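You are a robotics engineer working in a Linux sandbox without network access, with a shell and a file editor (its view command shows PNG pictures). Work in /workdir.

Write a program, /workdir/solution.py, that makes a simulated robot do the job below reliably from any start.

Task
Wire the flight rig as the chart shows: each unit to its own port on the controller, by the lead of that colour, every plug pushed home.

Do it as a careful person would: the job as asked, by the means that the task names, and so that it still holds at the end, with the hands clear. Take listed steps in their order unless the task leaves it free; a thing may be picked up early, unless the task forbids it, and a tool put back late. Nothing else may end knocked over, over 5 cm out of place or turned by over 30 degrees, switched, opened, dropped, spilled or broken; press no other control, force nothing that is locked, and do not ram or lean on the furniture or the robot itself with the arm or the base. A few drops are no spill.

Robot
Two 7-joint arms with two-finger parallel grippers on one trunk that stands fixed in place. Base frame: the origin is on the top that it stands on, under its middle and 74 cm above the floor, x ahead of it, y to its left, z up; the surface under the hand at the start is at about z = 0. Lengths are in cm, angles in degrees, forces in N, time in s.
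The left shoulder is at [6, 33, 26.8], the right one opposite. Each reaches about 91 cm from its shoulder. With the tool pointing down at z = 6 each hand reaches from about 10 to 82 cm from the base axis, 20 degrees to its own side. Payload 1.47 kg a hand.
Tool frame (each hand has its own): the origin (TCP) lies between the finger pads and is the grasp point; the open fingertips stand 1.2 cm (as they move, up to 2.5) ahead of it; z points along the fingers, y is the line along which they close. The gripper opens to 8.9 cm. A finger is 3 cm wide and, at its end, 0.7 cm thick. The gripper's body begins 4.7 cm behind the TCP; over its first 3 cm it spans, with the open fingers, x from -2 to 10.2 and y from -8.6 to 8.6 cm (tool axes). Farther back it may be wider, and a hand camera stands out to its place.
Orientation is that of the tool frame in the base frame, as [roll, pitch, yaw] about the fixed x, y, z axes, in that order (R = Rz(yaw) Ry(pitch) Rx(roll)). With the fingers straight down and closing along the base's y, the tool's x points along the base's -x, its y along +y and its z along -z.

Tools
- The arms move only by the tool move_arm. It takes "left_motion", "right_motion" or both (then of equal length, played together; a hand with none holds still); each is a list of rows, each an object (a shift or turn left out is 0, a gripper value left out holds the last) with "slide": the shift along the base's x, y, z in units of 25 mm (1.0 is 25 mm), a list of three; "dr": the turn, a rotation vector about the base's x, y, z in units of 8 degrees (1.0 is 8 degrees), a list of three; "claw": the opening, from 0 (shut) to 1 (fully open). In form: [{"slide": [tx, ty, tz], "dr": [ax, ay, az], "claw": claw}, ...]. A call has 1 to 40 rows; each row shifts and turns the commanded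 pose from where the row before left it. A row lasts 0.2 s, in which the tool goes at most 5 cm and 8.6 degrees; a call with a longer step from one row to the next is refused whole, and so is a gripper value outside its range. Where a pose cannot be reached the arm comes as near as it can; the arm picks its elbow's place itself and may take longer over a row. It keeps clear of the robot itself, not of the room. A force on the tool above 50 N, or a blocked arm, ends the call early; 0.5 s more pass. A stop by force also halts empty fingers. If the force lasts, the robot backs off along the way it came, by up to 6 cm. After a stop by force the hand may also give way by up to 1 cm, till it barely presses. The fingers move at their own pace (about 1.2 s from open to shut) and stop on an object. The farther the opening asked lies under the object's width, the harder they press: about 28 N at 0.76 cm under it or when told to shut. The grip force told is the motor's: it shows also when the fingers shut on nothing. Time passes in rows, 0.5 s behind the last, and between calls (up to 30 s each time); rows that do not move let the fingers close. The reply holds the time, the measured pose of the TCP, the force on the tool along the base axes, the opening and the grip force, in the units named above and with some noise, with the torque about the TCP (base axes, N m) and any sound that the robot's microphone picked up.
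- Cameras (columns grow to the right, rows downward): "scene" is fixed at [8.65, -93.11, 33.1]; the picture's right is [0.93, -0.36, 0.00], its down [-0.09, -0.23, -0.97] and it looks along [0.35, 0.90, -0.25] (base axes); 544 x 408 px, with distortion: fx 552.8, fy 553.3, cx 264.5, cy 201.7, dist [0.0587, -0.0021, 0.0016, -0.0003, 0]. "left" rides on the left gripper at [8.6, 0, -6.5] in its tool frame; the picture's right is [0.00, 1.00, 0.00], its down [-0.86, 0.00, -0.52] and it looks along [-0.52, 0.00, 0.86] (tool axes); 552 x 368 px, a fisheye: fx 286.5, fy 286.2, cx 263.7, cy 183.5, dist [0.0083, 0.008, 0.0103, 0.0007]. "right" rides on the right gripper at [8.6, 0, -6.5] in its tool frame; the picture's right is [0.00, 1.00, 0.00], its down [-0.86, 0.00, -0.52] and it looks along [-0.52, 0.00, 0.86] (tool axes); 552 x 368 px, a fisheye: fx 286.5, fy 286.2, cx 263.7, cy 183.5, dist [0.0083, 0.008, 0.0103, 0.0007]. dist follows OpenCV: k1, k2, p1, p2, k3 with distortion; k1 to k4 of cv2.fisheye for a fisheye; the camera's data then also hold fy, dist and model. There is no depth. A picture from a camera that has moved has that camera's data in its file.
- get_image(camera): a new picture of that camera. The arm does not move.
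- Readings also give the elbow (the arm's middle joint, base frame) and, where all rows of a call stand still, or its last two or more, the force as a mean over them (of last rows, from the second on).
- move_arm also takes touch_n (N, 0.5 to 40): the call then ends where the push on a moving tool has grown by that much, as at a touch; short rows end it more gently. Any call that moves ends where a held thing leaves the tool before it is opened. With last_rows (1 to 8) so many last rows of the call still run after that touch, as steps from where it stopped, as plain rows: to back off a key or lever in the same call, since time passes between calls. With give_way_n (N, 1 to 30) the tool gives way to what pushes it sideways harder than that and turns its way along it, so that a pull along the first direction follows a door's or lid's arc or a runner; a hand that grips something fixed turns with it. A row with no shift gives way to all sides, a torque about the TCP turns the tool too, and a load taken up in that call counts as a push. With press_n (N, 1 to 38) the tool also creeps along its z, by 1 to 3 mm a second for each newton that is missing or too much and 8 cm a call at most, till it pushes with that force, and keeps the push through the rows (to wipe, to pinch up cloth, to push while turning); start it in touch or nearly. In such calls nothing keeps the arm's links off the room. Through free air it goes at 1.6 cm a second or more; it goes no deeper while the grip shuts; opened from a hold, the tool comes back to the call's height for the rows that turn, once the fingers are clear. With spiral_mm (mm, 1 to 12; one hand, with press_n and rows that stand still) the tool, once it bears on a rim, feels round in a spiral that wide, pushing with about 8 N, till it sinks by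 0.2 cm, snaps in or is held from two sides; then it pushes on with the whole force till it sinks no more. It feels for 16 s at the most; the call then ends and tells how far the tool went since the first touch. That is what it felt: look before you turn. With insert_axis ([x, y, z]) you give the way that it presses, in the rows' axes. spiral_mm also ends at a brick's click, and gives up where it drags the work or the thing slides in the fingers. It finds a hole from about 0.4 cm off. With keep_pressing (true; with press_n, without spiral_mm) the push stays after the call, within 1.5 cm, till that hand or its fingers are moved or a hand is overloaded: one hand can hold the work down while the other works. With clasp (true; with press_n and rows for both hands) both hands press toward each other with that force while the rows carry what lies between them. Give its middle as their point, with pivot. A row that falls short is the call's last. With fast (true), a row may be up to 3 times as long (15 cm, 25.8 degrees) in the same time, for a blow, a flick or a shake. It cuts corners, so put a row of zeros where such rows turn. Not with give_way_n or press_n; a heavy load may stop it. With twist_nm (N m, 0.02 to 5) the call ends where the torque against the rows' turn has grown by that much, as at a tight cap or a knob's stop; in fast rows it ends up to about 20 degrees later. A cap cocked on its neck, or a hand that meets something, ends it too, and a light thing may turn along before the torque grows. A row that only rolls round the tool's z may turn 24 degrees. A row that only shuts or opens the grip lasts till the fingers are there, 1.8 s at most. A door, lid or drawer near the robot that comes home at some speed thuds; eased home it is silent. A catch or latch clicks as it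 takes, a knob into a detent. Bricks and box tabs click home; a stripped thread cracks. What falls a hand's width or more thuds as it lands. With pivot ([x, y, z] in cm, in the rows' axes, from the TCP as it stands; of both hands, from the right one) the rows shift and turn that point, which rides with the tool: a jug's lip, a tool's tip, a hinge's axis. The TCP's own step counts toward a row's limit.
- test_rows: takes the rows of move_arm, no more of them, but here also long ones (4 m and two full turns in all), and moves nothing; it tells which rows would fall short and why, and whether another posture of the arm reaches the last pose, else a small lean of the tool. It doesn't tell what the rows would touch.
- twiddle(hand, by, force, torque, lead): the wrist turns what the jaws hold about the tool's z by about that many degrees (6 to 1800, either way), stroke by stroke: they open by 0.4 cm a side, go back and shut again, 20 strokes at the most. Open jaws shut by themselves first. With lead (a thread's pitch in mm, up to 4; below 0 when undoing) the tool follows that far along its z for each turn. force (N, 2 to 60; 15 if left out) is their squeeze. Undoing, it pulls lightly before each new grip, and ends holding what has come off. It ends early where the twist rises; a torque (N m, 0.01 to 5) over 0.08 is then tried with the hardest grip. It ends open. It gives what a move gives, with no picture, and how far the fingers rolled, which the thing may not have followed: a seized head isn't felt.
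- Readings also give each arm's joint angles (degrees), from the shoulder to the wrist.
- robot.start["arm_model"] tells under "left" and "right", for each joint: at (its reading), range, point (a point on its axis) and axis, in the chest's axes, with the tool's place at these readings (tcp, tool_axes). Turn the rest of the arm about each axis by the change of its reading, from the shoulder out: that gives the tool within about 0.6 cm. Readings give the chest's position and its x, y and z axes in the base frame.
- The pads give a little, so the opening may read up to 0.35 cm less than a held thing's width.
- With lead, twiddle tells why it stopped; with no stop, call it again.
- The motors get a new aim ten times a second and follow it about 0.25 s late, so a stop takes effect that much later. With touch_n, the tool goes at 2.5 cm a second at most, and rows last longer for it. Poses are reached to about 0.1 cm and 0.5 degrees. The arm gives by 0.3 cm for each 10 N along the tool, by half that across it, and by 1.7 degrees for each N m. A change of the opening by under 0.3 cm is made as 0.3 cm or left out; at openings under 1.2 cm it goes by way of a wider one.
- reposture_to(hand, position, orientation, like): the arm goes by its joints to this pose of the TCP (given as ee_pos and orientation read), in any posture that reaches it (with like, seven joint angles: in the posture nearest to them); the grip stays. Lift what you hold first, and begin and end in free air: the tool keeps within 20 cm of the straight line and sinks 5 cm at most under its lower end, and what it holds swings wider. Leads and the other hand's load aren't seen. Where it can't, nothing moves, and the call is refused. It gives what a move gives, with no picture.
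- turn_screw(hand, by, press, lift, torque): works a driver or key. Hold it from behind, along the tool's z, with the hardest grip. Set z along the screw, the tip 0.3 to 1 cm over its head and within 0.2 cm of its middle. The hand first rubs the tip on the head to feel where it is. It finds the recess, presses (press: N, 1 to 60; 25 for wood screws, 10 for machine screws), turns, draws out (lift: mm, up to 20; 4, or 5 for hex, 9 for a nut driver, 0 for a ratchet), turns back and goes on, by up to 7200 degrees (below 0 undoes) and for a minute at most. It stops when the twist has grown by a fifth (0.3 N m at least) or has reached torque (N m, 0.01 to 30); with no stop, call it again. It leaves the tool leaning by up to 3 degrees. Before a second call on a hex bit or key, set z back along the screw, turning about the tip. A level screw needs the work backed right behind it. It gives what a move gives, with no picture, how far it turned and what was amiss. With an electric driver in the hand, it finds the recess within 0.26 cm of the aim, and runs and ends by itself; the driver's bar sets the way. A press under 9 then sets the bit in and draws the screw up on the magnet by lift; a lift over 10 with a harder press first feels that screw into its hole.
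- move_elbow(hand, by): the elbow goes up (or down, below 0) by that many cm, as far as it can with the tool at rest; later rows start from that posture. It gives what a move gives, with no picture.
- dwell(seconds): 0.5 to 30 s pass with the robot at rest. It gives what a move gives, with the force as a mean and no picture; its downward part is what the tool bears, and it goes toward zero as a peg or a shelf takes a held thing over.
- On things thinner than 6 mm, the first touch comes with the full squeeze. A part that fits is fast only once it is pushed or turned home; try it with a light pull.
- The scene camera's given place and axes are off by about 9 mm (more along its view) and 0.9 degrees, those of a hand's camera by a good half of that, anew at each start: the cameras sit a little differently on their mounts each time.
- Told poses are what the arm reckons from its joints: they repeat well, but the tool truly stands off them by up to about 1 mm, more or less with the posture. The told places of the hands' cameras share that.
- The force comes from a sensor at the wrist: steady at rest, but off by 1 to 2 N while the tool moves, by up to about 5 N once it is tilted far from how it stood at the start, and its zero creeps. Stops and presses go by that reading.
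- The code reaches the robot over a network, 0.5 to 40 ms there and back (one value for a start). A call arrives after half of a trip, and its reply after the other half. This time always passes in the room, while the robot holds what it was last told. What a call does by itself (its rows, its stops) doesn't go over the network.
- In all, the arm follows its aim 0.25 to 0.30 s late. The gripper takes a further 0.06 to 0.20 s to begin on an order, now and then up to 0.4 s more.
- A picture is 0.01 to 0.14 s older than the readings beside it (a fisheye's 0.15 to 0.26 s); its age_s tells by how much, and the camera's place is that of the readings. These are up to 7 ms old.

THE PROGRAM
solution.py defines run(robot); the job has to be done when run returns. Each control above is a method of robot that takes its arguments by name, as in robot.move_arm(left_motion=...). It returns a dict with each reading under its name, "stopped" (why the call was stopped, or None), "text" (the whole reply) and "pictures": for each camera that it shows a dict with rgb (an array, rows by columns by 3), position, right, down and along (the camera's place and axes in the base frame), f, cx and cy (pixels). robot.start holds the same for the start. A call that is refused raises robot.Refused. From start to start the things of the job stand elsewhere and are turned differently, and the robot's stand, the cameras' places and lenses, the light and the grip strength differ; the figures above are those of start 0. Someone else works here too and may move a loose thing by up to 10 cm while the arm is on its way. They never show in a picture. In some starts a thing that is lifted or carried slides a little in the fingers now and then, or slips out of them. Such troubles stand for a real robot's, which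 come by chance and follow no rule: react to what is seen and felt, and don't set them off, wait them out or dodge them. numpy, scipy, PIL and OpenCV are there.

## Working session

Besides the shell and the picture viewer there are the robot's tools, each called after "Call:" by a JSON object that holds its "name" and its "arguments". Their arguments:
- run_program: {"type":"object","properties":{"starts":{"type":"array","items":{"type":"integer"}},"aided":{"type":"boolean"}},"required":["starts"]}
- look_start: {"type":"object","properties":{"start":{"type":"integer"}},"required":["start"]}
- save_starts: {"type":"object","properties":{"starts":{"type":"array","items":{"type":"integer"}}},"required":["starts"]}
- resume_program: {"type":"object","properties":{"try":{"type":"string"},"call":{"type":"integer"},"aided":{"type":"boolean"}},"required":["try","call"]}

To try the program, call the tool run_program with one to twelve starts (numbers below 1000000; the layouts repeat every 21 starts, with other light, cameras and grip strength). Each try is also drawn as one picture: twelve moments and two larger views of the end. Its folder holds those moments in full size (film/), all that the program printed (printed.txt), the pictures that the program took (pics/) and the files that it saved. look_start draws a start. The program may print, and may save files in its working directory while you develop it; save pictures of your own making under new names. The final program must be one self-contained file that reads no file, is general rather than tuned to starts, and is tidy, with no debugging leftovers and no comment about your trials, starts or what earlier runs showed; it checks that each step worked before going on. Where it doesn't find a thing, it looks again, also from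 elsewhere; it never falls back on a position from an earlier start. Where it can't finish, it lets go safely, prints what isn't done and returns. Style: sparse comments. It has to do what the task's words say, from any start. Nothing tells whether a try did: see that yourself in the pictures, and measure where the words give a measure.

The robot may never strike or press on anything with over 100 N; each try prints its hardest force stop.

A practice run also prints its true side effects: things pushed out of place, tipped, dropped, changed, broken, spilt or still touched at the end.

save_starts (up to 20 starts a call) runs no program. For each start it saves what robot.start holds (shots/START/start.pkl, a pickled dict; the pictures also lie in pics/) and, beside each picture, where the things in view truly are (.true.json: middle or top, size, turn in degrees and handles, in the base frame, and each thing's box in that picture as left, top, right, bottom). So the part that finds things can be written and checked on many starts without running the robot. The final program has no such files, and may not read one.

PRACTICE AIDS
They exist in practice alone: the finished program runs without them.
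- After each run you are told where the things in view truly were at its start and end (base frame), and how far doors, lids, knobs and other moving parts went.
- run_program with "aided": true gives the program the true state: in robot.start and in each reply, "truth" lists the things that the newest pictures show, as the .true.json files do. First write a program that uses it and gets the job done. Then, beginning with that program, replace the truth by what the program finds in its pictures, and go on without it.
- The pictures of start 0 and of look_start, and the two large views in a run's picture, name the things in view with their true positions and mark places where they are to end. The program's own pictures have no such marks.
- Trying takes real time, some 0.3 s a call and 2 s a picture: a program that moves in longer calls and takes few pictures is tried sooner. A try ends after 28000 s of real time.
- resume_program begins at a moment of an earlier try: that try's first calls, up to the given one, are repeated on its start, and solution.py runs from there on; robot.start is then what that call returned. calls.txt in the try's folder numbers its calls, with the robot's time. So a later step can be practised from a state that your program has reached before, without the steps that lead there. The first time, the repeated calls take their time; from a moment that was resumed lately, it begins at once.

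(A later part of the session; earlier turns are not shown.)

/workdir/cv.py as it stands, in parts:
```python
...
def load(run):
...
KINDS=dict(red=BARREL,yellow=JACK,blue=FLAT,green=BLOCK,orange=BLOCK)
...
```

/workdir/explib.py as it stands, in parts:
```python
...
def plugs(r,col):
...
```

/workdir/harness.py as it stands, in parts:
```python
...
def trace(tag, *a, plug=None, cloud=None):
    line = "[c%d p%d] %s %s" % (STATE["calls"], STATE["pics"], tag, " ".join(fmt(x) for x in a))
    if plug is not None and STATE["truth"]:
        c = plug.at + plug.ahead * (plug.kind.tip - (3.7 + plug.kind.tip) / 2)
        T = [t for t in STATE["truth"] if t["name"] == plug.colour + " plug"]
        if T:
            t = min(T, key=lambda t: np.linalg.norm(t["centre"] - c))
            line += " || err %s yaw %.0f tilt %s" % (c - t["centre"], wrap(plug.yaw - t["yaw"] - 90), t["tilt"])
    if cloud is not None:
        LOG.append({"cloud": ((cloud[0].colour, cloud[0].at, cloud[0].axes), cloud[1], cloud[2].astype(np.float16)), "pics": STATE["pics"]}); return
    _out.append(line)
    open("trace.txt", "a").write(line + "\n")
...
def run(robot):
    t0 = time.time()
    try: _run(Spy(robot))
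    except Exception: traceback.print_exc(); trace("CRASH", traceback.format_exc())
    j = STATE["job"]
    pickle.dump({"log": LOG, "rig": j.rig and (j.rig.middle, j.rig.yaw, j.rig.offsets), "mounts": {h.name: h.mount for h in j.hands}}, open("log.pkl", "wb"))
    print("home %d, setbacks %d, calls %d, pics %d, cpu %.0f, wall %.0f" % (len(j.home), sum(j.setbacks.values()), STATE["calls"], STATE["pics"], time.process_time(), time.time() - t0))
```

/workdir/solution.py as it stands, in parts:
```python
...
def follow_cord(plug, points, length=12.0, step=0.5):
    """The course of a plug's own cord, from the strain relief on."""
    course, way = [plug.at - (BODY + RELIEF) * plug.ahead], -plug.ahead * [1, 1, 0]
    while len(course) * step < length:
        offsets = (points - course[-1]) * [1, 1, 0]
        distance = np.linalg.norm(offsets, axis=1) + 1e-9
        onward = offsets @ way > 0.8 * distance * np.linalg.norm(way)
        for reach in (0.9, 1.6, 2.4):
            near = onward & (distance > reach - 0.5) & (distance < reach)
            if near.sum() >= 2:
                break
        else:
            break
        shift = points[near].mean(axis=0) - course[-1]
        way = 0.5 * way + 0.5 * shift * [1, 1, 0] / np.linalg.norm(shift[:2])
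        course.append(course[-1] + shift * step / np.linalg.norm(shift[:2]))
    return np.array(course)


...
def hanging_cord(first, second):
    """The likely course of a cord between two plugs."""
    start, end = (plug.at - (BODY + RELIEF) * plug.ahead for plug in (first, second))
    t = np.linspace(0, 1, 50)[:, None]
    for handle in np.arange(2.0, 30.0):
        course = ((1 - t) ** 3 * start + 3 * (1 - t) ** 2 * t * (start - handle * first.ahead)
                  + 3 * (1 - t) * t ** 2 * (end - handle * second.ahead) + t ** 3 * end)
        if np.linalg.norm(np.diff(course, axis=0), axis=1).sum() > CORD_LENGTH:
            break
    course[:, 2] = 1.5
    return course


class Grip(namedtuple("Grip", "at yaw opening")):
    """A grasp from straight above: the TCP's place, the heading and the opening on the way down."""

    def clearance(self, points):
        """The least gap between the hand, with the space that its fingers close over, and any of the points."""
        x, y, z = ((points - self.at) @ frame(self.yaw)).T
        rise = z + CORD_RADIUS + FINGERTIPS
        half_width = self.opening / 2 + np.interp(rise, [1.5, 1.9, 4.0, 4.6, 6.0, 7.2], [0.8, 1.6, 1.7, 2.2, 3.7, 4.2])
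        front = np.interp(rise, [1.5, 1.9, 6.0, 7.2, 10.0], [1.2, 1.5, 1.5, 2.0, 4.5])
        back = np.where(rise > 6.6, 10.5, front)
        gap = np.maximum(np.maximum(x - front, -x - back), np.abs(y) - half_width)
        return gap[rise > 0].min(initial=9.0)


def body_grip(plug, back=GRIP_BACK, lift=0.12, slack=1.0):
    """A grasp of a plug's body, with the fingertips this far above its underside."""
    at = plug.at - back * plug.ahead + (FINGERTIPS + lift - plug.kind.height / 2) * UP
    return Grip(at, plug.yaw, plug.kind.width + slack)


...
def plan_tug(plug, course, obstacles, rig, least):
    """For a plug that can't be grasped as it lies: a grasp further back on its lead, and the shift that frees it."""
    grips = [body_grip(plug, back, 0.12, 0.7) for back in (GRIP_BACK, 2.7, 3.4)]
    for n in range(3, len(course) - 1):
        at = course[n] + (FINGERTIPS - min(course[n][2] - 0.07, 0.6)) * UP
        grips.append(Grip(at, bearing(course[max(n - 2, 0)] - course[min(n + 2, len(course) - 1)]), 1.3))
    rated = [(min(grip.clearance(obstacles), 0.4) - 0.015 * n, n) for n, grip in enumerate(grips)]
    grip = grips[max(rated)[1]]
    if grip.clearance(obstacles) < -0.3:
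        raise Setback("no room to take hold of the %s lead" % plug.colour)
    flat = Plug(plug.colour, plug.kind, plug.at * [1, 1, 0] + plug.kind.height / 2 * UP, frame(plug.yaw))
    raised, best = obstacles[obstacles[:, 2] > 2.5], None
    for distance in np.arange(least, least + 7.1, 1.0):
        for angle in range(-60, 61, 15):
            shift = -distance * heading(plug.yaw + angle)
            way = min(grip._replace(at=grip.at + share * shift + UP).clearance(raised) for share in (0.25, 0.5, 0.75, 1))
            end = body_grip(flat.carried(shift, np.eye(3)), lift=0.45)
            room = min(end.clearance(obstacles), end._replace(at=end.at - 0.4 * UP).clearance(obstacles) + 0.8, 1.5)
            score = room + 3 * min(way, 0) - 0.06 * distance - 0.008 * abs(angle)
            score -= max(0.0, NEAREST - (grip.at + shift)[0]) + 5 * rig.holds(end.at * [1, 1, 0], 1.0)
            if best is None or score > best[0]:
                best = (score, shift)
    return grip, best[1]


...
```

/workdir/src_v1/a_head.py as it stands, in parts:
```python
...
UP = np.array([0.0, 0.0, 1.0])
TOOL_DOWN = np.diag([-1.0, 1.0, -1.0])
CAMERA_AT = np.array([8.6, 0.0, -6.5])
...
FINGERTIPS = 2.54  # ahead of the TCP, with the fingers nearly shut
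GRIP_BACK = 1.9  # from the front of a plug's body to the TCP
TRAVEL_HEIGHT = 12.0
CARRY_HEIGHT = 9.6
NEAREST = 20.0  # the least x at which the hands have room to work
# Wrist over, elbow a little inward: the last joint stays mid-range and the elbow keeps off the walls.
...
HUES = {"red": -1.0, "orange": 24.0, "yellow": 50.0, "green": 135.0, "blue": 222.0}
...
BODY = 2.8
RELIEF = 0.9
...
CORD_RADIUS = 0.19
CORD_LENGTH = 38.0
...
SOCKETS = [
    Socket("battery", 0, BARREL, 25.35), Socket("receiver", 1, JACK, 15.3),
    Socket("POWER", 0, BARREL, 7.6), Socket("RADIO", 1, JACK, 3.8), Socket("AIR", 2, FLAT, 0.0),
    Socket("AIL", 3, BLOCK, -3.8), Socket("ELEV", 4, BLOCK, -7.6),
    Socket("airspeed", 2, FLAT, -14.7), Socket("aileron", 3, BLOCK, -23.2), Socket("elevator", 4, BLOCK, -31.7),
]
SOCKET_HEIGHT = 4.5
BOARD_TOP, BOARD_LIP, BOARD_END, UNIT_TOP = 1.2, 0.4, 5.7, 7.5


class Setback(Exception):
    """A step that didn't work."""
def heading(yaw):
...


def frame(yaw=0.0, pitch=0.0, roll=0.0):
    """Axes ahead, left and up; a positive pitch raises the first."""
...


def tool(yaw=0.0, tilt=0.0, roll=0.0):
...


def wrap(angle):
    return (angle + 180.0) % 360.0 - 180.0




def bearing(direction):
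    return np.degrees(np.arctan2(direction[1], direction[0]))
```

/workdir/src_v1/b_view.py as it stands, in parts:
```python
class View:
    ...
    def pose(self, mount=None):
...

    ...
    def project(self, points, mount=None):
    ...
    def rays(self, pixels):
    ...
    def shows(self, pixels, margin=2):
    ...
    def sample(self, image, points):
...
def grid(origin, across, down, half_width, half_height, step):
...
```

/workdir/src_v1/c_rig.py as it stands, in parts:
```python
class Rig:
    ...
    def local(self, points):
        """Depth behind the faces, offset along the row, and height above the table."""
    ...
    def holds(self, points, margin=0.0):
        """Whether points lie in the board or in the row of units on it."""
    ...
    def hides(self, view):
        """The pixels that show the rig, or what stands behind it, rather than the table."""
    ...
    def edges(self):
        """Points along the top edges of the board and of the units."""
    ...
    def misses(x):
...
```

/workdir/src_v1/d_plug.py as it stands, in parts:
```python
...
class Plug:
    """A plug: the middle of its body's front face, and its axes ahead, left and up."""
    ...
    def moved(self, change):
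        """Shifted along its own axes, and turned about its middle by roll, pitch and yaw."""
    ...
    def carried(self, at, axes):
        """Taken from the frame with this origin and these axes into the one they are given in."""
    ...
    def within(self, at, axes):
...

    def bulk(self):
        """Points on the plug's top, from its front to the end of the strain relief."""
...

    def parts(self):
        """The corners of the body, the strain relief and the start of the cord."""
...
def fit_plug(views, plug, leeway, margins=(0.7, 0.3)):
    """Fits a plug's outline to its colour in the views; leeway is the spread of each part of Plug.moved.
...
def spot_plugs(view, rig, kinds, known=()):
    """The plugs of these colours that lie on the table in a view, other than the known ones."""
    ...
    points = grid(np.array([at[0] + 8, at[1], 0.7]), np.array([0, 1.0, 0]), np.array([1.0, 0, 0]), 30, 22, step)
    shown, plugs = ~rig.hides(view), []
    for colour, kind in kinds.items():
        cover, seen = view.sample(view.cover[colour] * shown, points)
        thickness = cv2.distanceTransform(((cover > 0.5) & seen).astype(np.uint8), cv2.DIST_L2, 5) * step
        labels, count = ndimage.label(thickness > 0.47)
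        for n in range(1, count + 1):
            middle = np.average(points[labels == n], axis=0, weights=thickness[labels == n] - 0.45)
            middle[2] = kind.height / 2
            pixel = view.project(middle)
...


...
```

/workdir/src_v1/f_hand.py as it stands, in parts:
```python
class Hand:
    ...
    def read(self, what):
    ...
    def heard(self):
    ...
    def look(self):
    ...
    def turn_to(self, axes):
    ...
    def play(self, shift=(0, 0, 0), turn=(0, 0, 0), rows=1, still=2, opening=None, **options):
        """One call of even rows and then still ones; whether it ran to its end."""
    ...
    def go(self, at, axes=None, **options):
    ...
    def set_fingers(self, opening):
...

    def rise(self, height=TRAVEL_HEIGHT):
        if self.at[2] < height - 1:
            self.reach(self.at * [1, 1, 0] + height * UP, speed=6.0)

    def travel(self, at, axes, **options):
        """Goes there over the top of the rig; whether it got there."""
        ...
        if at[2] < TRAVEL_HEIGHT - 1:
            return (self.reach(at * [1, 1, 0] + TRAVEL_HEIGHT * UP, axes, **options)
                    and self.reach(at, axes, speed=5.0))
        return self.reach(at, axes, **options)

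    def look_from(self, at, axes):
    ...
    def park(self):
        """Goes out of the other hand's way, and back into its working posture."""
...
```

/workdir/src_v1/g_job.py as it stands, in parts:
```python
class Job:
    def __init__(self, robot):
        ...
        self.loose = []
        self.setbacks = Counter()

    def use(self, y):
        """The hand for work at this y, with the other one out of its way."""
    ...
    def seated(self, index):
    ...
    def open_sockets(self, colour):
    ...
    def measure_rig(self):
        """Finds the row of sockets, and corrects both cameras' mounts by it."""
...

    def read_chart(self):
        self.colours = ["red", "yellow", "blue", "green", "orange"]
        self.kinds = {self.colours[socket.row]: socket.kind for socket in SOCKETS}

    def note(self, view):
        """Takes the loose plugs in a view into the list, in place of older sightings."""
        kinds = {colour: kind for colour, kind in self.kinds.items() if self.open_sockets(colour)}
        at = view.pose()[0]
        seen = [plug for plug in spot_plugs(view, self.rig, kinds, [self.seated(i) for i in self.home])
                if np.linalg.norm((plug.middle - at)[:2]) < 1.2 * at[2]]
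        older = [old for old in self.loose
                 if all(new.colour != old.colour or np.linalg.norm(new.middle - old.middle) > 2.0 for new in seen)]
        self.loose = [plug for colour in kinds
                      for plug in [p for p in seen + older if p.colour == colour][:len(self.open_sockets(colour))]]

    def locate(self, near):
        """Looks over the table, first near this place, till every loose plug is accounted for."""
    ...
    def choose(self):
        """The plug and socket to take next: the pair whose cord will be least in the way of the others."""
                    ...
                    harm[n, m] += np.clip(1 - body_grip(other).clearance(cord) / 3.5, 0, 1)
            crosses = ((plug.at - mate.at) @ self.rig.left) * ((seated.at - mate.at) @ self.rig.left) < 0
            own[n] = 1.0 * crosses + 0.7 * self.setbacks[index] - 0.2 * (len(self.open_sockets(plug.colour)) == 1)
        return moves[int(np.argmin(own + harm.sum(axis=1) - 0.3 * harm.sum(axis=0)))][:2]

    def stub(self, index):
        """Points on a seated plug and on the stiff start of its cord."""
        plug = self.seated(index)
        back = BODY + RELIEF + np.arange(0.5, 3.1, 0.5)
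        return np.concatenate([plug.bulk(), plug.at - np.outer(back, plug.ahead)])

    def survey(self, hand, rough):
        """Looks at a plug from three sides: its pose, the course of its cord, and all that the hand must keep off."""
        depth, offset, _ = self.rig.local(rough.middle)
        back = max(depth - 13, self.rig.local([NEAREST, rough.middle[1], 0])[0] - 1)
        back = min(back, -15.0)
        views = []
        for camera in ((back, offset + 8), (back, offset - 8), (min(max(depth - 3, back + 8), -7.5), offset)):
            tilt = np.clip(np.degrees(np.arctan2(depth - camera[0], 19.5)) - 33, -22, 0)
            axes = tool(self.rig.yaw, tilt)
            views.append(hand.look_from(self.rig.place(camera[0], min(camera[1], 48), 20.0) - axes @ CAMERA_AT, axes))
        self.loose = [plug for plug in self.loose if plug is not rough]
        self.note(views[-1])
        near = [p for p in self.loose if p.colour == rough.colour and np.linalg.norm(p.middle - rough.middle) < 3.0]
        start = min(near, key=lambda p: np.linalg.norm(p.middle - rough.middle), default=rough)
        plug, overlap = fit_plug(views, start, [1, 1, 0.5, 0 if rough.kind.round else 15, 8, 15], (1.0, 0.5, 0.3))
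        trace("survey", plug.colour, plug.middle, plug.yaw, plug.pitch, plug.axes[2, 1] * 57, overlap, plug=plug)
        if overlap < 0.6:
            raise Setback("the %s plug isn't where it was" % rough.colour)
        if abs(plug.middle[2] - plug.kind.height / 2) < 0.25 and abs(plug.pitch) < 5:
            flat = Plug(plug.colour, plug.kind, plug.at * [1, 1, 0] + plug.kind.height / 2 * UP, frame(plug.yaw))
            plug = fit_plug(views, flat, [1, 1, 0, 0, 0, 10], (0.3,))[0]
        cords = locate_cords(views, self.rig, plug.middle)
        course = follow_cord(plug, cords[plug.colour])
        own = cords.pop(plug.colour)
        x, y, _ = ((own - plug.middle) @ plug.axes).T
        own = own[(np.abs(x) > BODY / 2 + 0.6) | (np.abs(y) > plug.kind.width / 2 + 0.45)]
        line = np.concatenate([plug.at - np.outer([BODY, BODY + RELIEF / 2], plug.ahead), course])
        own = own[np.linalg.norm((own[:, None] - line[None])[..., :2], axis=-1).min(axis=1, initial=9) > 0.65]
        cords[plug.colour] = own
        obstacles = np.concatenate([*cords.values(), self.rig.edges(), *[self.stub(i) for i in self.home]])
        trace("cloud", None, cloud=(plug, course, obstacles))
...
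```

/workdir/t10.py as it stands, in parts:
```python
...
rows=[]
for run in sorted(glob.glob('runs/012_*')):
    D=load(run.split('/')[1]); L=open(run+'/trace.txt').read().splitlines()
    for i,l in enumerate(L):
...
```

```bash
cd /workdir && python3 - <<'E'
import re
s=open('src/a_head.py').read()
s=s.replace('''TRAVEL_HEIGHT = 12.0
CARRY_HEIGHT = 9.6
''','''TRAVEL_HEIGHT, CARRY_HEIGHT, HOVER_HEIGHT = 12.0, 9.6, 8.3
''')
s=s.replace('''UNIT_TOP = 1.2, 0.4, 5.7, 7.5
''','''UNIT_TOP = 1.2, 0.4, 5.7, 7.5
CHART_DEPTH = 13.0
''')
s=s.replace('''    return (angle + 180.0) % 360.0 - 180.0




def bearing(direction):
    return np.degrees(np.arctan2(direction[1], direction[0]))
''','''    return (angle + 180.0) % 360.0 - 180.0


def bearing(direction):
    return np.degrees(np.arctan2(direction[1], direction[0]))


def level(point, z):
    """The point at another height."""
    return np.array([point[0], point[1], z], float)


''')
open('src/a_head.py','w').write(s)

s=open('src/c_rig.py').read()
s+='''

def chart_colours(view, rig):
    """The colours of the chart's lines from top to bottom; None unless they all show, evenly spaced."""
    step, lines = 0.1, {}
    points = grid(rig.place(CHART_DEPTH, 0.0, 18.0), -rig.left, -UP, 9, 12, step)
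    for colour, cover in view.cover.items():
        share, seen = view.sample(cover, points)
        length = ndimage.uniform_filter1d((share * seen).sum(axis=1) * step, 3)
        if length.max() < 4.0:
            return None
        lines[colour] = length.argmax() * step
    spacing = np.diff(sorted(lines.values()))
    return sorted(lines, key=lines.get) if spacing.min() > max(0.6 * spacing.max(), 1.5) else None
'''
open('src/c_rig.py','w').write(s)

s=open('src/d_plug.py').read()
s=s.replace('''    def bulk(self):''','''    def flat(self):
        """Laid flat on the table."""
        return Plug(self.colour, self.kind, level(self.at, self.kind.height / 2), frame(self.yaw))

    def bulk(self):''')
s=s.replace('''    shown, plugs = ~rig.hides(view), []
    for colour, kind in kinds.items():
        cover, seen = view.sample(view.cover[colour] * shown, points)
        thickness = cv2.distanceTransform(((cover > 0.5) & seen).astype(np.uint8), cv2.DIST_L2, 5) * step
''','''    shown, plugs = ~rig.hides(view), []
    coloured = view.sample(sum(view.cover.values()), points)[0] > 0.3
    for colour, kind in kinds.items():
        cover, seen = view.sample(view.cover[colour] * shown, points)
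        own = ((cover > 0.5) & seen).astype(np.uint8)
        crossed = cv2.morphologyEx(own, cv2.MORPH_CLOSE, np.ones((9, 9), np.uint8)) & coloured
        thickness = cv2.distanceTransform(own | crossed, cv2.DIST_L2, 5) * step
''')
open('src/d_plug.py','w').write(s)
E
cat > src/e_cords.py <<'E'


def locate_cords(views, rig, plugs, centre, reach=13.0, step=0.2):
    """For each colour, points along the cords near centre, from where the views agree; the plugs are left out."""
    heights = np.arange(-0.6, 7.1, step)
    ground = grid(level(centre, 0), np.array([0, 1.0, 0]), np.array([1.0, 0, 0]), reach, reach, step)
    points = (ground + heights[:, None, None, None] * UP).astype(np.float32)
    total, count, empty = 0.0, 0, False
    for view in views:
        layers = [cv2.GaussianBlur(share, (0, 0), 1.2) for share in view.cover.values()]
        unknown = rig.hides(view).astype(np.float32)
        for plug in plugs:
            outline = [cv2.convexHull(np.rint(view.project(plug.parts()[0])).astype(np.int32))]
            body = cv2.dilate(cv2.fillPoly(np.zeros_like(unknown), outline, 1), np.ones((5, 5), np.uint8)) > 0
            own = layers[list(HUES).index(plug.colour)]
            unknown[body & (sum(layers) - own < 0.2)] = 1
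            own[body] = 0
        sampled, seen = view.sample(np.dstack(layers + [unknown]), points.reshape(-1, ground.shape[1], 3))
        seen &= sampled[..., -1] < 0.5
        cover = sampled[..., :-1] * seen[..., None]
        total, count = total + cover, count + (cover > 0.3)
        empty = empty | (seen & (cover.sum(axis=-1) < 0.3))
    scores = (total * (count >= 2) * ~empty[..., None]).reshape(*points.shape[:3], -1)
    cords = {}
    for colour, score in zip(HUES, np.moveaxis(scores, -1, 0).copy()):
        likely = score > 1.1
        score[likely] *= best_along_rays(views, points[likely], score[likely] - 0.06 * points[likely][:, 2])
        best = score.max(axis=0)
        labels, _ = ndimage.label(cv2.dilate((best > 1.1).astype(np.uint8), np.ones((3, 3), np.uint8)))
        kept = (best > 1.1) & (np.bincount(labels.ravel(), (best > 1.1).ravel())[labels] >= 16)
        weight = np.maximum(score - 0.85 * best, 0)[:, kept]
        cords[colour] = ground[kept] + np.maximum(heights @ weight / weight.sum(axis=0), CORD_RADIUS)[:, None] * UP
    return cords


def best_along_rays(views, points, merit):
    """Which points best explain their pixel in at least two views; the others are chance crossings of rays."""
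    wins = np.zeros(len(points), int)
    for view in views:
        pixels = np.rint(view.project(points)).astype(int)
        shown = view.shows(pixels)
        where = tuple(pixels[shown].T[::-1])
        best = np.zeros(view.rgb.shape[:2])
        np.maximum.at(best, where, merit[shown])
        wins[shown] += merit[shown] > best[where] - 0.15
    return wins >= 2


def follow_cord(plug, points, length=12.0, step=0.5):
    """The course of a plug's own cord, from the strain relief on."""
    course, way = [plug.at - (BODY + RELIEF) * plug.ahead], -heading(plug.yaw)
    while len(course) * step < length:
        offsets = points - course[-1]
        distance = np.linalg.norm(offsets[:, :2], axis=1)
        onward = (offsets @ way > 0.8 * distance * np.linalg.norm(way)) & (np.abs(offsets[:, 2]) < 0.3 + distance)
        for reach in (0.9, 1.6, 2.4):
            near = onward & (distance > reach - 0.5) & (distance < reach)
            if near.sum() >= 2:
                break
        else:
            break
        shift = offsets[near].mean(axis=0)
        way = 0.5 * way + 0.5 * heading(bearing(shift))
        course.append(course[-1] + shift * step / np.linalg.norm(shift[:2]))
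    return np.array(course)


def hanging_cord(first, second):
    """The likely course of a cord between two plugs."""
    start, end = (plug.at - (BODY + RELIEF) * plug.ahead for plug in (first, second))
    t = np.linspace(0, 1, 50)[:, None]
    for handle in np.arange(2.0, 30.0):
        course = ((1 - t) ** 3 * start + 3 * (1 - t) ** 2 * t * (start - handle * first.ahead)
                  + 3 * (1 - t) * t ** 2 * (end - handle * second.ahead) + t ** 3 * end)
        if np.linalg.norm(np.diff(course, axis=0), axis=1).sum() > CORD_LENGTH:
            break
    course[:, 2] = 1.5
    return course


# A plug, the course of its cord, points on other cords (which give way) and on solids (which don't).
Scene = namedtuple("Scene", "plug course cords solids")


class Grip(namedtuple("Grip", "at yaw opening")):
    """A pose of the hand with its fingers straight down: the TCP's place, the heading and the opening."""

    @property
    def tips(self):
        return self.at[2] - FINGERTIPS

    def shifted(self, shift):
        return self._replace(at=self.at + shift)

    def following(self, old, new):
        """The same pose on a plug that is now seen elsewhere."""
        turn = new.yaw - old.yaw
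        return Grip(new.at + frame(turn) @ (self.at - old.at), self.yaw + turn, self.opening)

    def clearance(self, points):
        """The least gap between the hand, with the space that its fingers close over, and any of the points."""
        x, y, z = ((points - self.at) @ frame(self.yaw)).T
        rise = z + CORD_RADIUS + FINGERTIPS
        half_width = self.opening / 2 + np.interp(rise, [1.5, 1.9, 4.0, 4.6, 6.0, 7.2], [0.8, 1.6, 1.7, 2.2, 3.7, 4.2])
        front = np.interp(rise, [1.5, 1.9, 6.0, 7.2, 10.0], [1.2, 1.5, 1.5, 2.0, 4.5])
        back = np.where(rise > 6.6, 10.5, front)
        gap = np.maximum(np.maximum(x - front, -x - back), np.abs(y) - half_width)
        return gap[rise > 0].min(initial=9.0)

    def footroom(self, cords):
        """The same for the fingertips alone; cords on the table don't count where the tips stay above them."""
        if self.tips > 2 * CORD_RADIUS:
            cords = cords[cords[:, 2] > max(self.tips - 0.4, 0.7)]
        x, y, _ = ((cords - self.at) @ frame(self.yaw)).T
        return np.maximum(np.abs(x) - 1.2, np.abs(y) - self.opening / 2 - 0.7).min(initial=9.0)


def body_grip(plug, back=GRIP_BACK, lift=0.12, slack=1.0):
    """A grasp of a plug's body, with the fingertips this far above its underside."""
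    at = plug.at - back * plug.ahead + (FINGERTIPS + lift - plug.kind.height / 2) * UP
    return Grip(at, plug.yaw, plug.kind.width + slack)


def entries(grip, top):
    """Poses (with their costs) to come down at and to push cords aside from, on the way to a grip.

    The open fingers slide in astride the lead, or the shut ones come in sideways at the height top.
    """
    ahead, left, _ = frame(grip.yaw).T
    yield 0.0, grip
    for offset in np.arange(-4.0, 4.1, 0.5):
        yield 0.5 + 0.1 * abs(offset), Grip(level(grip.at, top + FINGERTIPS) + offset * left, grip.yaw, 0.0)
    for distance in np.arange(1.0, 6.1, 0.5):
        yield 0.5 + 0.1 * distance, grip.shifted(distance * ahead)
        yield 0.55 + 0.1 * distance, grip.shifted(-distance * ahead)


def best_way(options, cords, solids, least_room):
    """The entry and the grip that are safest, of options (cost, grip, top); None where all lack room."""
    best, way = np.inf, None
    for cost, grip, top in options:
        for extra, entry in entries(grip, top):
            if cost + extra - 1.0 > best:
                continue
            room = entry.footroom(cords)
            if not entry.opening:
                room = min(room, grip.footroom(cords[cords[:, 2] < top + 0.1]))
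            if room < least_room:
                continue
            path = [grip, entry, entry._replace(at=(grip.at + entry.at) / 2)]
            clearance = min(pose.clearance(solids) for pose in path)
            total = cost + extra - 2 * min(room, clearance, 0.5)
            if clearance > 0.1 and total < best:
                best, way = total, (entry, grip)
    return way


def plan_grasp(scene):
    """The entry and the grip for a hold that is firm enough to push the plug home, or None."""
    plug = scene.plug
    top = plug.middle[2] + plug.kind.height / 2 + 0.15 + BODY / 2 * abs(plug.ahead[2])
    options = [(cost + more + extra, body_grip(plug, GRIP_BACK + back, lift, slack), top)
               for cost, back in ((0, 0), (0.1, 0.4), (0.15, -0.3), (0.35, 0.8))
               for more, lift in ((0, 0.12), (0.5 if plug.kind.round else 0.3, 0.43))
               for extra, slack in ((0, 1.0), (0.15, 0.65))]
    astray = scene.course[np.abs((scene.course - plug.at) @ frame(plug.yaw)[:, 1]) > 0.6]
    return best_way(options, np.concatenate([scene.cords, astray]), scene.solids, 0.1)


def withdrawal(scene, entry, grip):
    """How far a grasped plug has to be drawn back so as not to lift a cord with its front."""
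    plug = scene.plug
    if (entry.at - grip.at) @ plug.ahead > 0.9:
        return 0.0
    x, y, z = ((scene.cords - plug.at) @ plug.axes).T
    over = (x > (grip.at - plug.at) @ plug.ahead - 1.2) & (x < plug.kind.tip + 0.4)
    over &= (np.abs(y) < plug.kind.width / 2 + 0.3) & (z > 0.1)
    return plug.kind.tip + 1.0 - x[over].min() if over.sum() > 2 else 0.0


def plan_tug(scene, rig, least):
    """For a plug that can't be grasped as it lies: an entry, a grip further back, and the shift that frees it."""
    plug, course = scene.plug, scene.course
    options = [(0.0, body_grip(plug, back, 0.12, 0.7), plug.middle[2] + 0.9) for back in (GRIP_BACK, 2.7, 3.4)]
    for n in range(3, len(course) - 1):
        near = course[n - 2:n + 3]
        at = level(course[n], FINGERTIPS + max(near[:, 2].min() - 1.2, 0.07))
        options.append((0.04 * n, Grip(at, bearing(near[0] - near[-1]), 1.3), near[:, 2].max() + 0.45))
    way = best_way(options, scene.cords, scene.solids, 0.1) or best_way(options, scene.cords, scene.solids, -1.5)
    if way is None:
        raise Setback("no room to take hold of the %s lead" % plug.colour)
    entry, grip = way
    raised = scene.cords[scene.cords[:, 2] > 2.5]

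    def merit(distance, angle):
        shift = -distance * heading(plug.yaw + angle)
        path = [grip.shifted(share * shift + 0.5 * UP) for share in (0.25, 0.5, 0.75, 1)]
        end = body_grip(plug.flat(), lift=0.43).shifted(shift)
        return (min(end.footroom(scene.cords), end.clearance(scene.solids), 1.5)
                + 6 * min(0, *(pose.clearance(scene.solids) for pose in path))
                + 0.5 * min(0, *(pose.footroom(raised) for pose in path))
                - 0.08 * distance - 0.01 * abs(angle)
                - max(0.0, NEAREST - path[-1].at[0]) - 5 * rig.holds(level(end.at, 0), 1.0))

    distance, angle = max(((d, a) for d in least + np.arange(8.0) for a in range(-60, 61, 15)), key=lambda m: merit(*m))
    return entry, grip, -distance * heading(plug.yaw + angle)
E
python3 - <<'E'
s=open('/workdir/src/f_hand.py').read()
s=s.replace('''    def rise(self, height=TRAVEL_HEIGHT):
        if self.at[2] < height - 1:
            self.reach(self.at * [1, 1, 0] + height * UP, speed=6.0)
''','''    def rise(self):
        if self.at[2] < TRAVEL_HEIGHT - 1:
            self.reach(level(self.at, TRAVEL_HEIGHT), speed=6.0)

    def let_go(self):
        """Opens the fingers a little and lifts them off, opening further if they catch."""
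        for room in (0.9, 1.0, 1.5):
            self.set_fingers(self.read("width") + room)
            if self.at[2] > HOVER_HEIGHT or self.reach(level(self.at, HOVER_HEIGHT + 0.7), speed=2.5, touch_n=8):
                break
        self.rise()

    def enter(self, entry, grip):
        """Comes down at the entry and goes on to the grip, gently."""
        axes = tool(grip.yaw)
        self.go(level(entry.at, HOVER_HEIGHT), axes, speed=5.0, within=0.1, opening=entry.opening)
        self.set_fingers(entry.opening)
        self.reach(entry.at, axes, speed=2.5, within=0.07, touch_n=4)
        if entry is not grip and self.at[2] < entry.at[2] + 0.4:
            self.reach(level(grip.at, max(entry.at[2], self.at[2])), axes, speed=1.5, within=0.1, touch_n=6)
            self.set_fingers(grip.opening)
            self.reach(grip.at, axes, speed=2.0, within=0.07, touch_n=4)
        if np.linalg.norm((self.at - grip.at)[:2]) > 0.3 or self.at[2] > max(grip.at[2] + 0.15, FINGERTIPS + 0.52):
            raise Setback("something is in the way of the %s hand's fingers" % self.name)
''')
s=s.replace('''            return (self.reach(at * [1, 1, 0] + TRAVEL_HEIGHT * UP, axes, **options)
                    and self.reach(at, axes, speed=5.0))
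''','''            return self.reach(level(at, TRAVEL_HEIGHT), axes, **options) and self.reach(at, axes, speed=5.0)
''')
open('/workdir/src/f_hand.py','w').write(s)
E
python3 - <<'E'
s=open('/workdir/src/g_job.py').read()
a=s.index('    def read_chart'); b=s.index('    def note(')
s=s[:a]+'''    def read_chart(self):
        for hand, depth, offset, height, tilt in zip(2 * self.hands, (-12, -12, -17, -8), (1, -1, 4, -4),
                                                     (22, 22, 25, 20), (38, 38, 34, 42)):
            axes = tool(self.rig.yaw, tilt)
            view = self.use(hand.side).look_from(self.rig.place(depth, offset, height) - axes @ CAMERA_AT, axes)
            self.colours = chart_colours(view, self.rig)
            trace("chart", self.colours)
            if self.colours:
                self.kinds = {self.colours[socket.row]: socket.kind for socket in SOCKETS}
                return
        raise Setback("the chart can't be read")

'''+s[b:]
a=s.index('            crosses =')
s=s[:a]+'''            crosses = ((plug.at - mate.at) @ self.rig.left) * ((seated.at - mate.at) @ self.rig.left) < 0
            own[n] = (2.0 * crosses + 0.7 * self.setbacks[index] - 2.5 * (index == self.freed)
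                      - 0.2 * (len(self.open_sockets(plug.colour)) == 1))
        return moves[int(np.argmin(own + harm.sum(axis=1) - 0.3 * harm.sum(axis=0)))][:2]

    def stub(self, index):
        """Points on a seated plug and on the stiff start of its cord."""
        plug = self.seated(index)
        return np.concatenate([plug.bulk(), plug.at - np.outer(BODY + RELIEF + np.arange(0.5, 2.1, 0.5), plug.ahead)])

    def survey(self, hand, rough):
        """Looks at a plug from four sides."""
        depth, offset, _ = self.rig.local(rough.middle)
        far = min(max(depth - 13, self.rig.local([NEAREST - 1, rough.middle[1], 0])[0]), -15.0)
        near = min(max(depth - 3, far + 8), -7.5)
        views = []
        for back, side in ((far, 8), (far, -8), (near, -5), (near, 4)):
            axes = tool(self.rig.yaw, np.clip(np.degrees(np.arctan2(depth - back, 19.5)) - 33, -22, 0))
            views.append(hand.look_from(self.rig.place(back, min(offset + side, 48), 20.0) - axes @ CAMERA_AT, axes))
        self.loose.remove(rough)
        self.note(views[-1])
        close = [p for p in self.loose if p.colour == rough.colour and np.linalg.norm(p.middle - rough.middle) < 4.0]
        start = min(close, key=lambda p: np.linalg.norm(p.middle - rough.middle), default=rough)
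        plug, overlap = fit_plug(views, start, [1, 1, 0.5, 0 if rough.kind.round else 15, 8, 15], (1.0, 0.5, 0.3))
        trace("survey", plug.colour, plug.middle, plug.yaw, plug.pitch, plug.axes[2, 1] * 57, overlap, plug=plug)
        if overlap < 0.6:
            raise Setback("the %s plug isn't where it was" % rough.colour)
        if abs(plug.middle[2] - plug.kind.height / 2) < 0.25 and abs(plug.pitch) < 5:
            plug = fit_plug(views, plug.flat(), [1, 1, 0, 0, 0, 10], (0.3,))[0]
        fits = [fit_plug(views, other, [1, 1, 0.3, 0, 5, 10]) for other in self.loose
                if other is not start and np.linalg.norm(other.middle - plug.middle) < 13]
        others = [other for other, overlap in fits if overlap > 0.6]
        cords = locate_cords(views, self.rig, [plug, *others, *map(self.seated, self.home)], plug.middle)
        own = cords[plug.colour]
        course = follow_cord(plug, own)
        line = np.concatenate([plug.at - np.outer([BODY, BODY + RELIEF / 2], plug.ahead), course])
        cords[plug.colour] = own[(np.linalg.norm((own[:, None] - line) * [1, 1, 0.5], axis=-1) > 0.65).all(axis=1)]
        solids = [self.rig.edges(), *map(self.stub, self.home), *(other.bulk() for other in others)]
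        scene = Scene(plug, course, np.concatenate(list(cords.values())), np.concatenate(solids))
        trace("cloud", None, cloud=scene)
        return scene

    def hover(self, hand, plug, grip):
        """Goes over a grip and returns the plug as it shows from there."""
        if not hand.travel(level(grip.at, HOVER_HEIGHT), tool(grip.yaw), opening=max(grip.opening, 2.3)):
            raise Setback("the %s plug is out of reach" % plug.colour)
        seen, overlap = fit_plug([hand.look()], plug, [0.5, 0.5, 0, 0, 0, 5])
        trace("hover", seen.middle - plug.middle, seen.yaw - plug.yaw, overlap, plug=seen)
        if overlap < 0.6 or np.linalg.norm(seen.middle - plug.middle) > 0.8:
            raise Setback("the %s plug has moved" % plug.colour)
        return seen

    def take(self, hand, plug, entry, grip):
        """Grasps a plug by its body; returns it in the tool's frame."""
        seen, direct = self.hover(hand, plug, grip), entry is grip
        grip = grip.following(plug, seen)
        hand.enter(grip if direct else entry.following(plug, seen), grip)
        for _ in range(0 if direct else 3):
            pushed, overlap = fit_plug([hand.look()], seen, [1.5, 0.3, 0, 0, 0, 5], (1.5, 0.7, 0.3))
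            trace("slid", pushed.middle - seen.middle, pushed.yaw - seen.yaw, overlap, plug=pushed)
            if overlap < 0.55:
                raise Setback("the %s plug was pushed away" % plug.colour)
            if np.linalg.norm(pushed.middle - seen.middle) < 0.25:
                break
            grip, seen = grip.following(seen, pushed), pushed
            hand.go(level(grip.at, hand.at[2]), tool(grip.yaw), speed=1.5, within=0.07, touch_n=5)
        hand.set_fingers(0.0)
        trace("grip", hand.read("width"), hand.read("grip_force"), hand.at - grip.at)
        if abs(hand.read("width") - plug.kind.width) > 0.16:
            raise Setback("the fingers didn't close on the %s plug alone" % plug.colour)
        held = seen.within(hand.at, hand.axes)
        return Plug(plug.colour, plug.kind, held.at * [1, 0, 1], TOOL_DOWN @ frame(0, seen.pitch))

    def still_held(self, hand, held):
        """Whether the camera sees a plug where it was taken in the fingers."""
        expected = held.carried(hand.at, hand.axes)
        seen, overlap = fit_plug([hand.look()], expected, [0.6, 0.2, 0, 0, 0, 2], (0.9, 0.5, 0.3))
        trace("held", seen.middle - expected.middle, overlap, plug=expected)
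        return overlap > 0.65 and abs((seen.middle - expected.middle) @ expected.ahead) < 0.45

    def aim(self, held, index, gap):
        """The tool's pose that holds a plug square to its socket, with this gap before the face."""
        axes = self.rig.axes @ held.axes.T
        return self.rig.sockets[index] - gap * self.rig.ahead - axes @ held.at, axes

    def gap(self, hand, held, index):
        return (self.rig.sockets[index] - held.carried(hand.at, hand.axes).at) @ self.rig.ahead

    def carry(self, hand, at, axes):
        """Takes a held plug over the other leads, keeping in front of the rig, and stops if its cord pulls."""
        depth, offset, _ = self.rig.local(hand.at)
        stops = [(level(hand.at, CARRY_HEIGHT), None)]
        if depth > -4.0:
            stops.append((self.rig.place(-5.0, offset, CARRY_HEIGHT), None))
        for place, turned in stops + [(level(at, CARRY_HEIGHT), axes)]:
            hand.go(place, turned, speed=2.5, within=1.0, touch_n=9)
        hand.go(at, axes, speed=2.5, within=0.3, touch_n=5)

    def push(self, hand, held, index):
        """Pushes a plug in, giving way sideways; whether it snapped home."""
        axes = self.aim(held, index, 0.0)[1]
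        zero, start, felt_round = hand.read("contact_force"), hand.at, False
        for _ in range(40):
            force = self.rig.axes.T @ (hand.read("contact_force") - zero)
            drift = np.linalg.norm(self.rig.axes.T[1:] @ (hand.at - start))
            gap = self.gap(hand, held, index)
            trace("push", gap, force, hand.at - start, hand.heard())
            if hand.heard() and gap < 0.6:
                return True
            if -force[0] > 14 and gap > 0.55 and not felt_round:
                hand.play(-0.2 * self.rig.ahead)
                hand.play(rows=1, still=11, press_n=10, insert_axis=self.rig.ahead.tolist(), spiral_mm=5)
                trace("spiral", hand.readings["stopped"])
                start, felt_round = hand.at, True
                continue
            if -force[0] > (16 if gap > 0.55 else 32) or drift > 0.45 or gap < -0.7:
                break
            shift = [0.22 if -force[0] < 3 else 0.12, *np.clip(0.025 * force[1:], -0.15, 0.15)]
            hand.play(self.rig.axes @ shift, 0.7 * hand.turn_to(axes))
        return False

    def stands_out(self, view, index):
        """How far a plug stands out of its socket; None where it doesn't show there."""
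        plug, overlap = fit_plug([view], self.seated(index), [0.7, 0.15, 0, 0, 0, 2])
        trace("seat", SOCKETS[index].name, self.rig.local(plug.at)[0], overlap, plug=plug)
        return -self.rig.local(plug.at)[0] if overlap > 0.6 else None

    def insert(self, hand, held, index):
        """Takes a held plug to its socket and pushes it home; else lays it down again."""
        origin, tip = (hand.at, hand.axes), held.kind.tip
        try:
            self.carry(hand, *self.aim(held, index, tip + 1.2))
            if not self.still_held(hand, held):
                raise Setback("the %s plug has slipped" % held.colour)
            hand.go(*self.aim(held, index, tip + 0.35), speed=2.0, within=0.04, touch_n=5)
            if not self.push(hand, held, index):
                out = tip + 0.8 - self.gap(hand, held, index)
                hand.play(-0.25 * self.rig.ahead)
                if hand.reach(hand.at - out * self.rig.ahead, speed=1.5, touch_n=14):
                    raise Setback("the %s plug didn't go into %s" % (held.colour, SOCKETS[index].name))
        except Setback:
            if hand.read("width") > 0.15:
                self.lay_down(hand, *origin)
            raise
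        hand.let_go()
        self.home.add(index)
        self.confirm(index, hand.look())

    def lay_down(self, hand, at, axes):
        at = at - max(self.rig.local(at)[0] + 6.0, 0.0) * self.rig.ahead
        try:
            self.carry(hand, at + 0.3 * UP, axes)
        except Setback:
            hand.reach(level(hand.at, at[2] + 0.3), speed=2.5, touch_n=4)

    def confirm(self, index, view):
        """Checks by sight that a plug is home, and pushes it again if it stands out."""
        hand, plug = self.use(self.rig.sockets[index][1]), self.seated(index)
        out = self.stands_out(view, index)
        for side in (-5, 5):
            if out is None or out > SEATED_WITHIN:
                view = hand.look_from(self.rig.place(-9, self.rig.offsets[index] + side, 16), tool(self.rig.yaw))
                again = self.stands_out(view, index)
                out = out if again is None else again
        if out is not None and out <= SEATED_WITHIN:
            return True
        if out is not None and out < plug.kind.tip + 0.2:
            grip = body_grip(plug.moved([-out, 0, 0, 0, 0, 0]), GRIP_BACK + 0.3)
            held = self.take(hand, plug.moved([-out, 0, 0, 0, 0, 0]), grip, grip)
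            self.push(hand, held, index)
            hand.let_go()
            return False
        self.home.discard(index)
        raise Setback("the %s plug isn't in %s" % (plug.colour, SOCKETS[index].name))

    def tug(self, hand, scene, least):
        """Draws a plug by its lead to where it can be grasped."""
        entry, grip, shift = plan_tug(scene, self.rig, least)
        trace("tug", entry, grip, shift)
        self.hover(hand, scene.plug, grip)
        hand.enter(entry, grip)
        hand.set_fingers(0.0)
        trace("tug width", hand.read("width"))
        if hand.read("width") < 0.12:
            raise Setback("the fingers missed the %s lead" % scene.plug.colour)
        if hand.reach(hand.at + 0.5 * UP, speed=2.0, touch_n=8):
            hand.reach(hand.at + shift, speed=2.5, touch_n=8)
        hand.let_go()

    def connect(self, rough, index):
        """One go at a plug: into its socket if it can be grasped, else to a better place."""
        hand = self.use(rough.middle[1] + self.rig.sockets[index][1])
        self.freed = None
        try:
            scene = self.survey(hand, rough)
            stuck = self.misses[index] > 1 or abs(scene.plug.pitch) > 15
            way = None if stuck else plan_grasp(scene)
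            trace("plan", SOCKETS[index].name, *(way or [None]), way and withdrawal(scene, *way))
            if way is None:
                self.misses[index] = 0
                self.setbacks[index] += 1
                self.tug(hand, scene, min(2.0 + self.setbacks[index], 6.0))
                self.freed = index
                return
            self.misses[index] += 1
            held = self.take(hand, scene.plug, *way)
            back = withdrawal(scene, *way)
            if back:
                hand.reach(hand.at - back * heading(scene.plug.yaw) + 0.1 * UP, speed=2.0, touch_n=6)
            self.insert(hand, held, index)
        except (Setback, self.refused) as setback:
            trace("setback", setback)
            self.setbacks[index] += 1
            hand.let_go()
        finally:
            self.loose = [plug for plug in self.loose if plug.colour != rough.colour]

    def inspect(self):
        """Looks over all plugs that were pushed home; whether they all still are."""
        fine = True
        for group in ((0, 1), (2, 3, 4), (5, 6, 7), (8, 9)):
            at = self.rig.place(-5, self.rig.offsets[list(group)].mean(), 14)
            view = self.use(at[1]).look_from(at, tool(self.rig.yaw))
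            for index in self.home.intersection(group):
                try:
                    fine &= self.confirm(index, view)
                except (Setback, self.refused) as setback:
                    trace("setback", setback)
                    self.use(self.rig.sockets[index][1]).let_go()
                    fine = False
        return fine

    def work(self):
        for hand in self.hands:
            hand.park()
        self.measure_rig()
        self.read_chart()
        near, fruitless = self.rig.sockets[0], 0
        for _ in range(MOST_ROUNDS):
            self.locate(near)
            if self.loose:
                plug, index = self.choose()
                self.connect(plug, index)
                near = plug.middle
            elif self.inspect():
                fruitless += 1
                if len(self.home) == len(SOCKETS) or fruitless > 2:
                    return


def run(robot):
    job = Job(robot)
    try:
        job.work()
    except (Setback, robot.Refused) as setback:
        print("Stopped: %s" % setback)
    for hand in job.hands:
        hand.let_go()
        hand.park()
    left_open = [socket.name for index, socket in enumerate(SOCKETS) if index not in job.home]
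    print("Not wired: " + ", ".join(left_open) if left_open else "All ten plugs are home.")
'''
s=s.replace('''        self.setbacks = Counter()
''','''        self.setbacks, self.misses, self.freed = Counter(), Counter(), None
        self.refused = robot.Refused
''')
open('/workdir/src/g_job.py','w').write(s)
s=open('/workdir/src/a_head.py').read()
s=s.replace('CHART_DEPTH = 13.0\n','CHART_DEPTH = 13.0\nSEATED_WITHIN = 0.25\nMOST_ROUNDS = 32\n')
open('/workdir/src/a_head.py','w').write(s)
s=open('/workdir/harness.py').read()
s=s.replace('''((cloud[0].colour, cloud[0].at, cloud[0].axes), cloud[1], cloud[2].astype(np.float16))''','''((cloud[0].colour, cloud[0].at, cloud[0].axes), cloud[1], cloud[2].astype(np.float16)), "solids": cloud[3].astype(np.float16)''')
s=s.replace('''    print("home %d, setbacks''','''    print(" | ".join(l.split("] ", 1)[1][:70] for l in _out if "setback" in l[:24] or "CRASH" in l)[:500])
    print("tugs %d, slides %d," % (sum(" tug Grip" in l for l in _out), sum(" slid " in l for l in _out)), end=" ")
    print("home %d, setbacks''')
open('/workdir/harness.py','w').write(s)
E
./mk.sh; cat > t11.py <<'E'
from cv import *
import re
for run in sorted(glob.glob('runs/012_*')):
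    D=load(run.split('/')[1]); T=open(run+'/trace.txt').read(); out=[]
    for n in map(int,re.findall(r'p(\d+)\] plan \S+ None',T)):
        l=[l for l in D['log'] if 'cloud' in l and l['pics']==n][0]
        (c,at,ax),course,obs=l['cloud']; plug=Plug(c,KINDS[c],at,ax); R=D['R']
        home=[[s.name for s in SOCKETS].index(m) for k,m in re.findall(r'p(\d+)\] seat (\S+)',T) if int(k)<n]
        C=list(KINDS); seated=[Plug(C[SOCKETS[i].row],SOCKETS[i].kind,R.sockets[i],R.axes) for i in home]
        V=[D['views'][k] for k in range(n-2,n+1)]
        others=[p for p in spot_plugs(V[-1],R,KINDS,seated+[plug])]
        cords=locate_cords(V,R,[plug,*others,*seated],plug.middle); own=cords[c]; course=follow_cord(plug,own)
        line=np.concatenate([plug.at-np.outer([BODY,BODY+RELIEF/2],plug.ahead),course])
        cords[c]=own[(np.linalg.norm((own[:,None]-line)*[1,1,0.5],axis=-1)>0.65).all(axis=1)]
        sol=[R.edges()]+[np.concatenate([p.bulk(),p.at-np.outer(BODY+RELIEF+np.arange(0.5,2.1,0.5),p.ahead)]) for p in seated]+[p.bulk() for p in others]
        sc=Scene(plug,course,np.concatenate(list(cords.values())),np.concatenate(sol))
        t=time.time(); w=plan_grasp(sc); t=time.time()-t
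        if w is None:
            try: e,g,sh=plan_tug(sc,R,3); out.append(f'{n}:TUG')
            except Setback: out.append(f'{n}:NOROOM')
        else:
            e,g=w; d=(e.at-g.at)@frame(g.yaw)
            out.append(f"{n}:"+('direct' if e is g else f'side{d[1]:.1f}' if not e.opening else f'slide{d[0]:.1f}')+('^' if g.tips>0.3 else '')+(f'/w{withdrawal(sc,e,g):.1f}' if withdrawal(sc,e,g) else ''))
    print(run[9:],' '.join(out),flush=True)
E
time python3 t11.py
```

```text
start1 24:slide-2.5/w5.6 59:direct/w2.4 86:TUG 90:TUG 94:TUG 105:direct/w2.1 109:TUG 120:slide-5.5^
start10 49:side0.0 67:TUG 71:slide1.5 90:slide2.5 94:slide1.5 105:direct/w2.9 110:slide-1.0/w3.0
start11 25:slide-2.0^/w2.6 37:TUG 56:TUG 68:slide-6.0^/w5.8 80:slide-3.5/w3.3 92:TUG 103:slide4.0^ 121:direct^
start12 32:slide-5.5 59:direct 100:slide1.0
start13 86:side4.0/w4.8
start2 48:slide-1.5/w2.2 60:direct
start3 41:slide3.0 45:slide-4.5/w3.8 94:slide-2.0/w3.8 105:slide-2.0/w4.1 109:slide-2.0/w4.2 113:slide-2.5/w4.4 117:slide5.5 121:slide-2.0/w4.4
start4 25:slide2.0^ 29:slide-5.5 64:direct 84:slide-3.5/w4.3 95:slide1.0 106:direct/w1.2
start5 49:TUG 60:side0.0 72:direct/w1.6 76:direct 94:slide1.0 98:slide-4.5/w4.6 102:direct 106:side0.0 110:slide-2.5/w1.7
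start7 69:slide-4.5/w5.3 81:direct 85:direct^ 104:slide-6.0^/w6.1 108:TUG 112:slide2.5
start8 47:slide-6.0/w6.1 89:slide-6.0/w6.2 100:slide-6.0/w6.1 104:slide4.0
start9 41:TUG 67:side0.0/w1.6 87:direct 91:side-1.0/w4.9 95:direct^ 113:direct 117:direct^/w2.4
real	1m8.427s
user	1m5.057s
sys	0m2.827s
```

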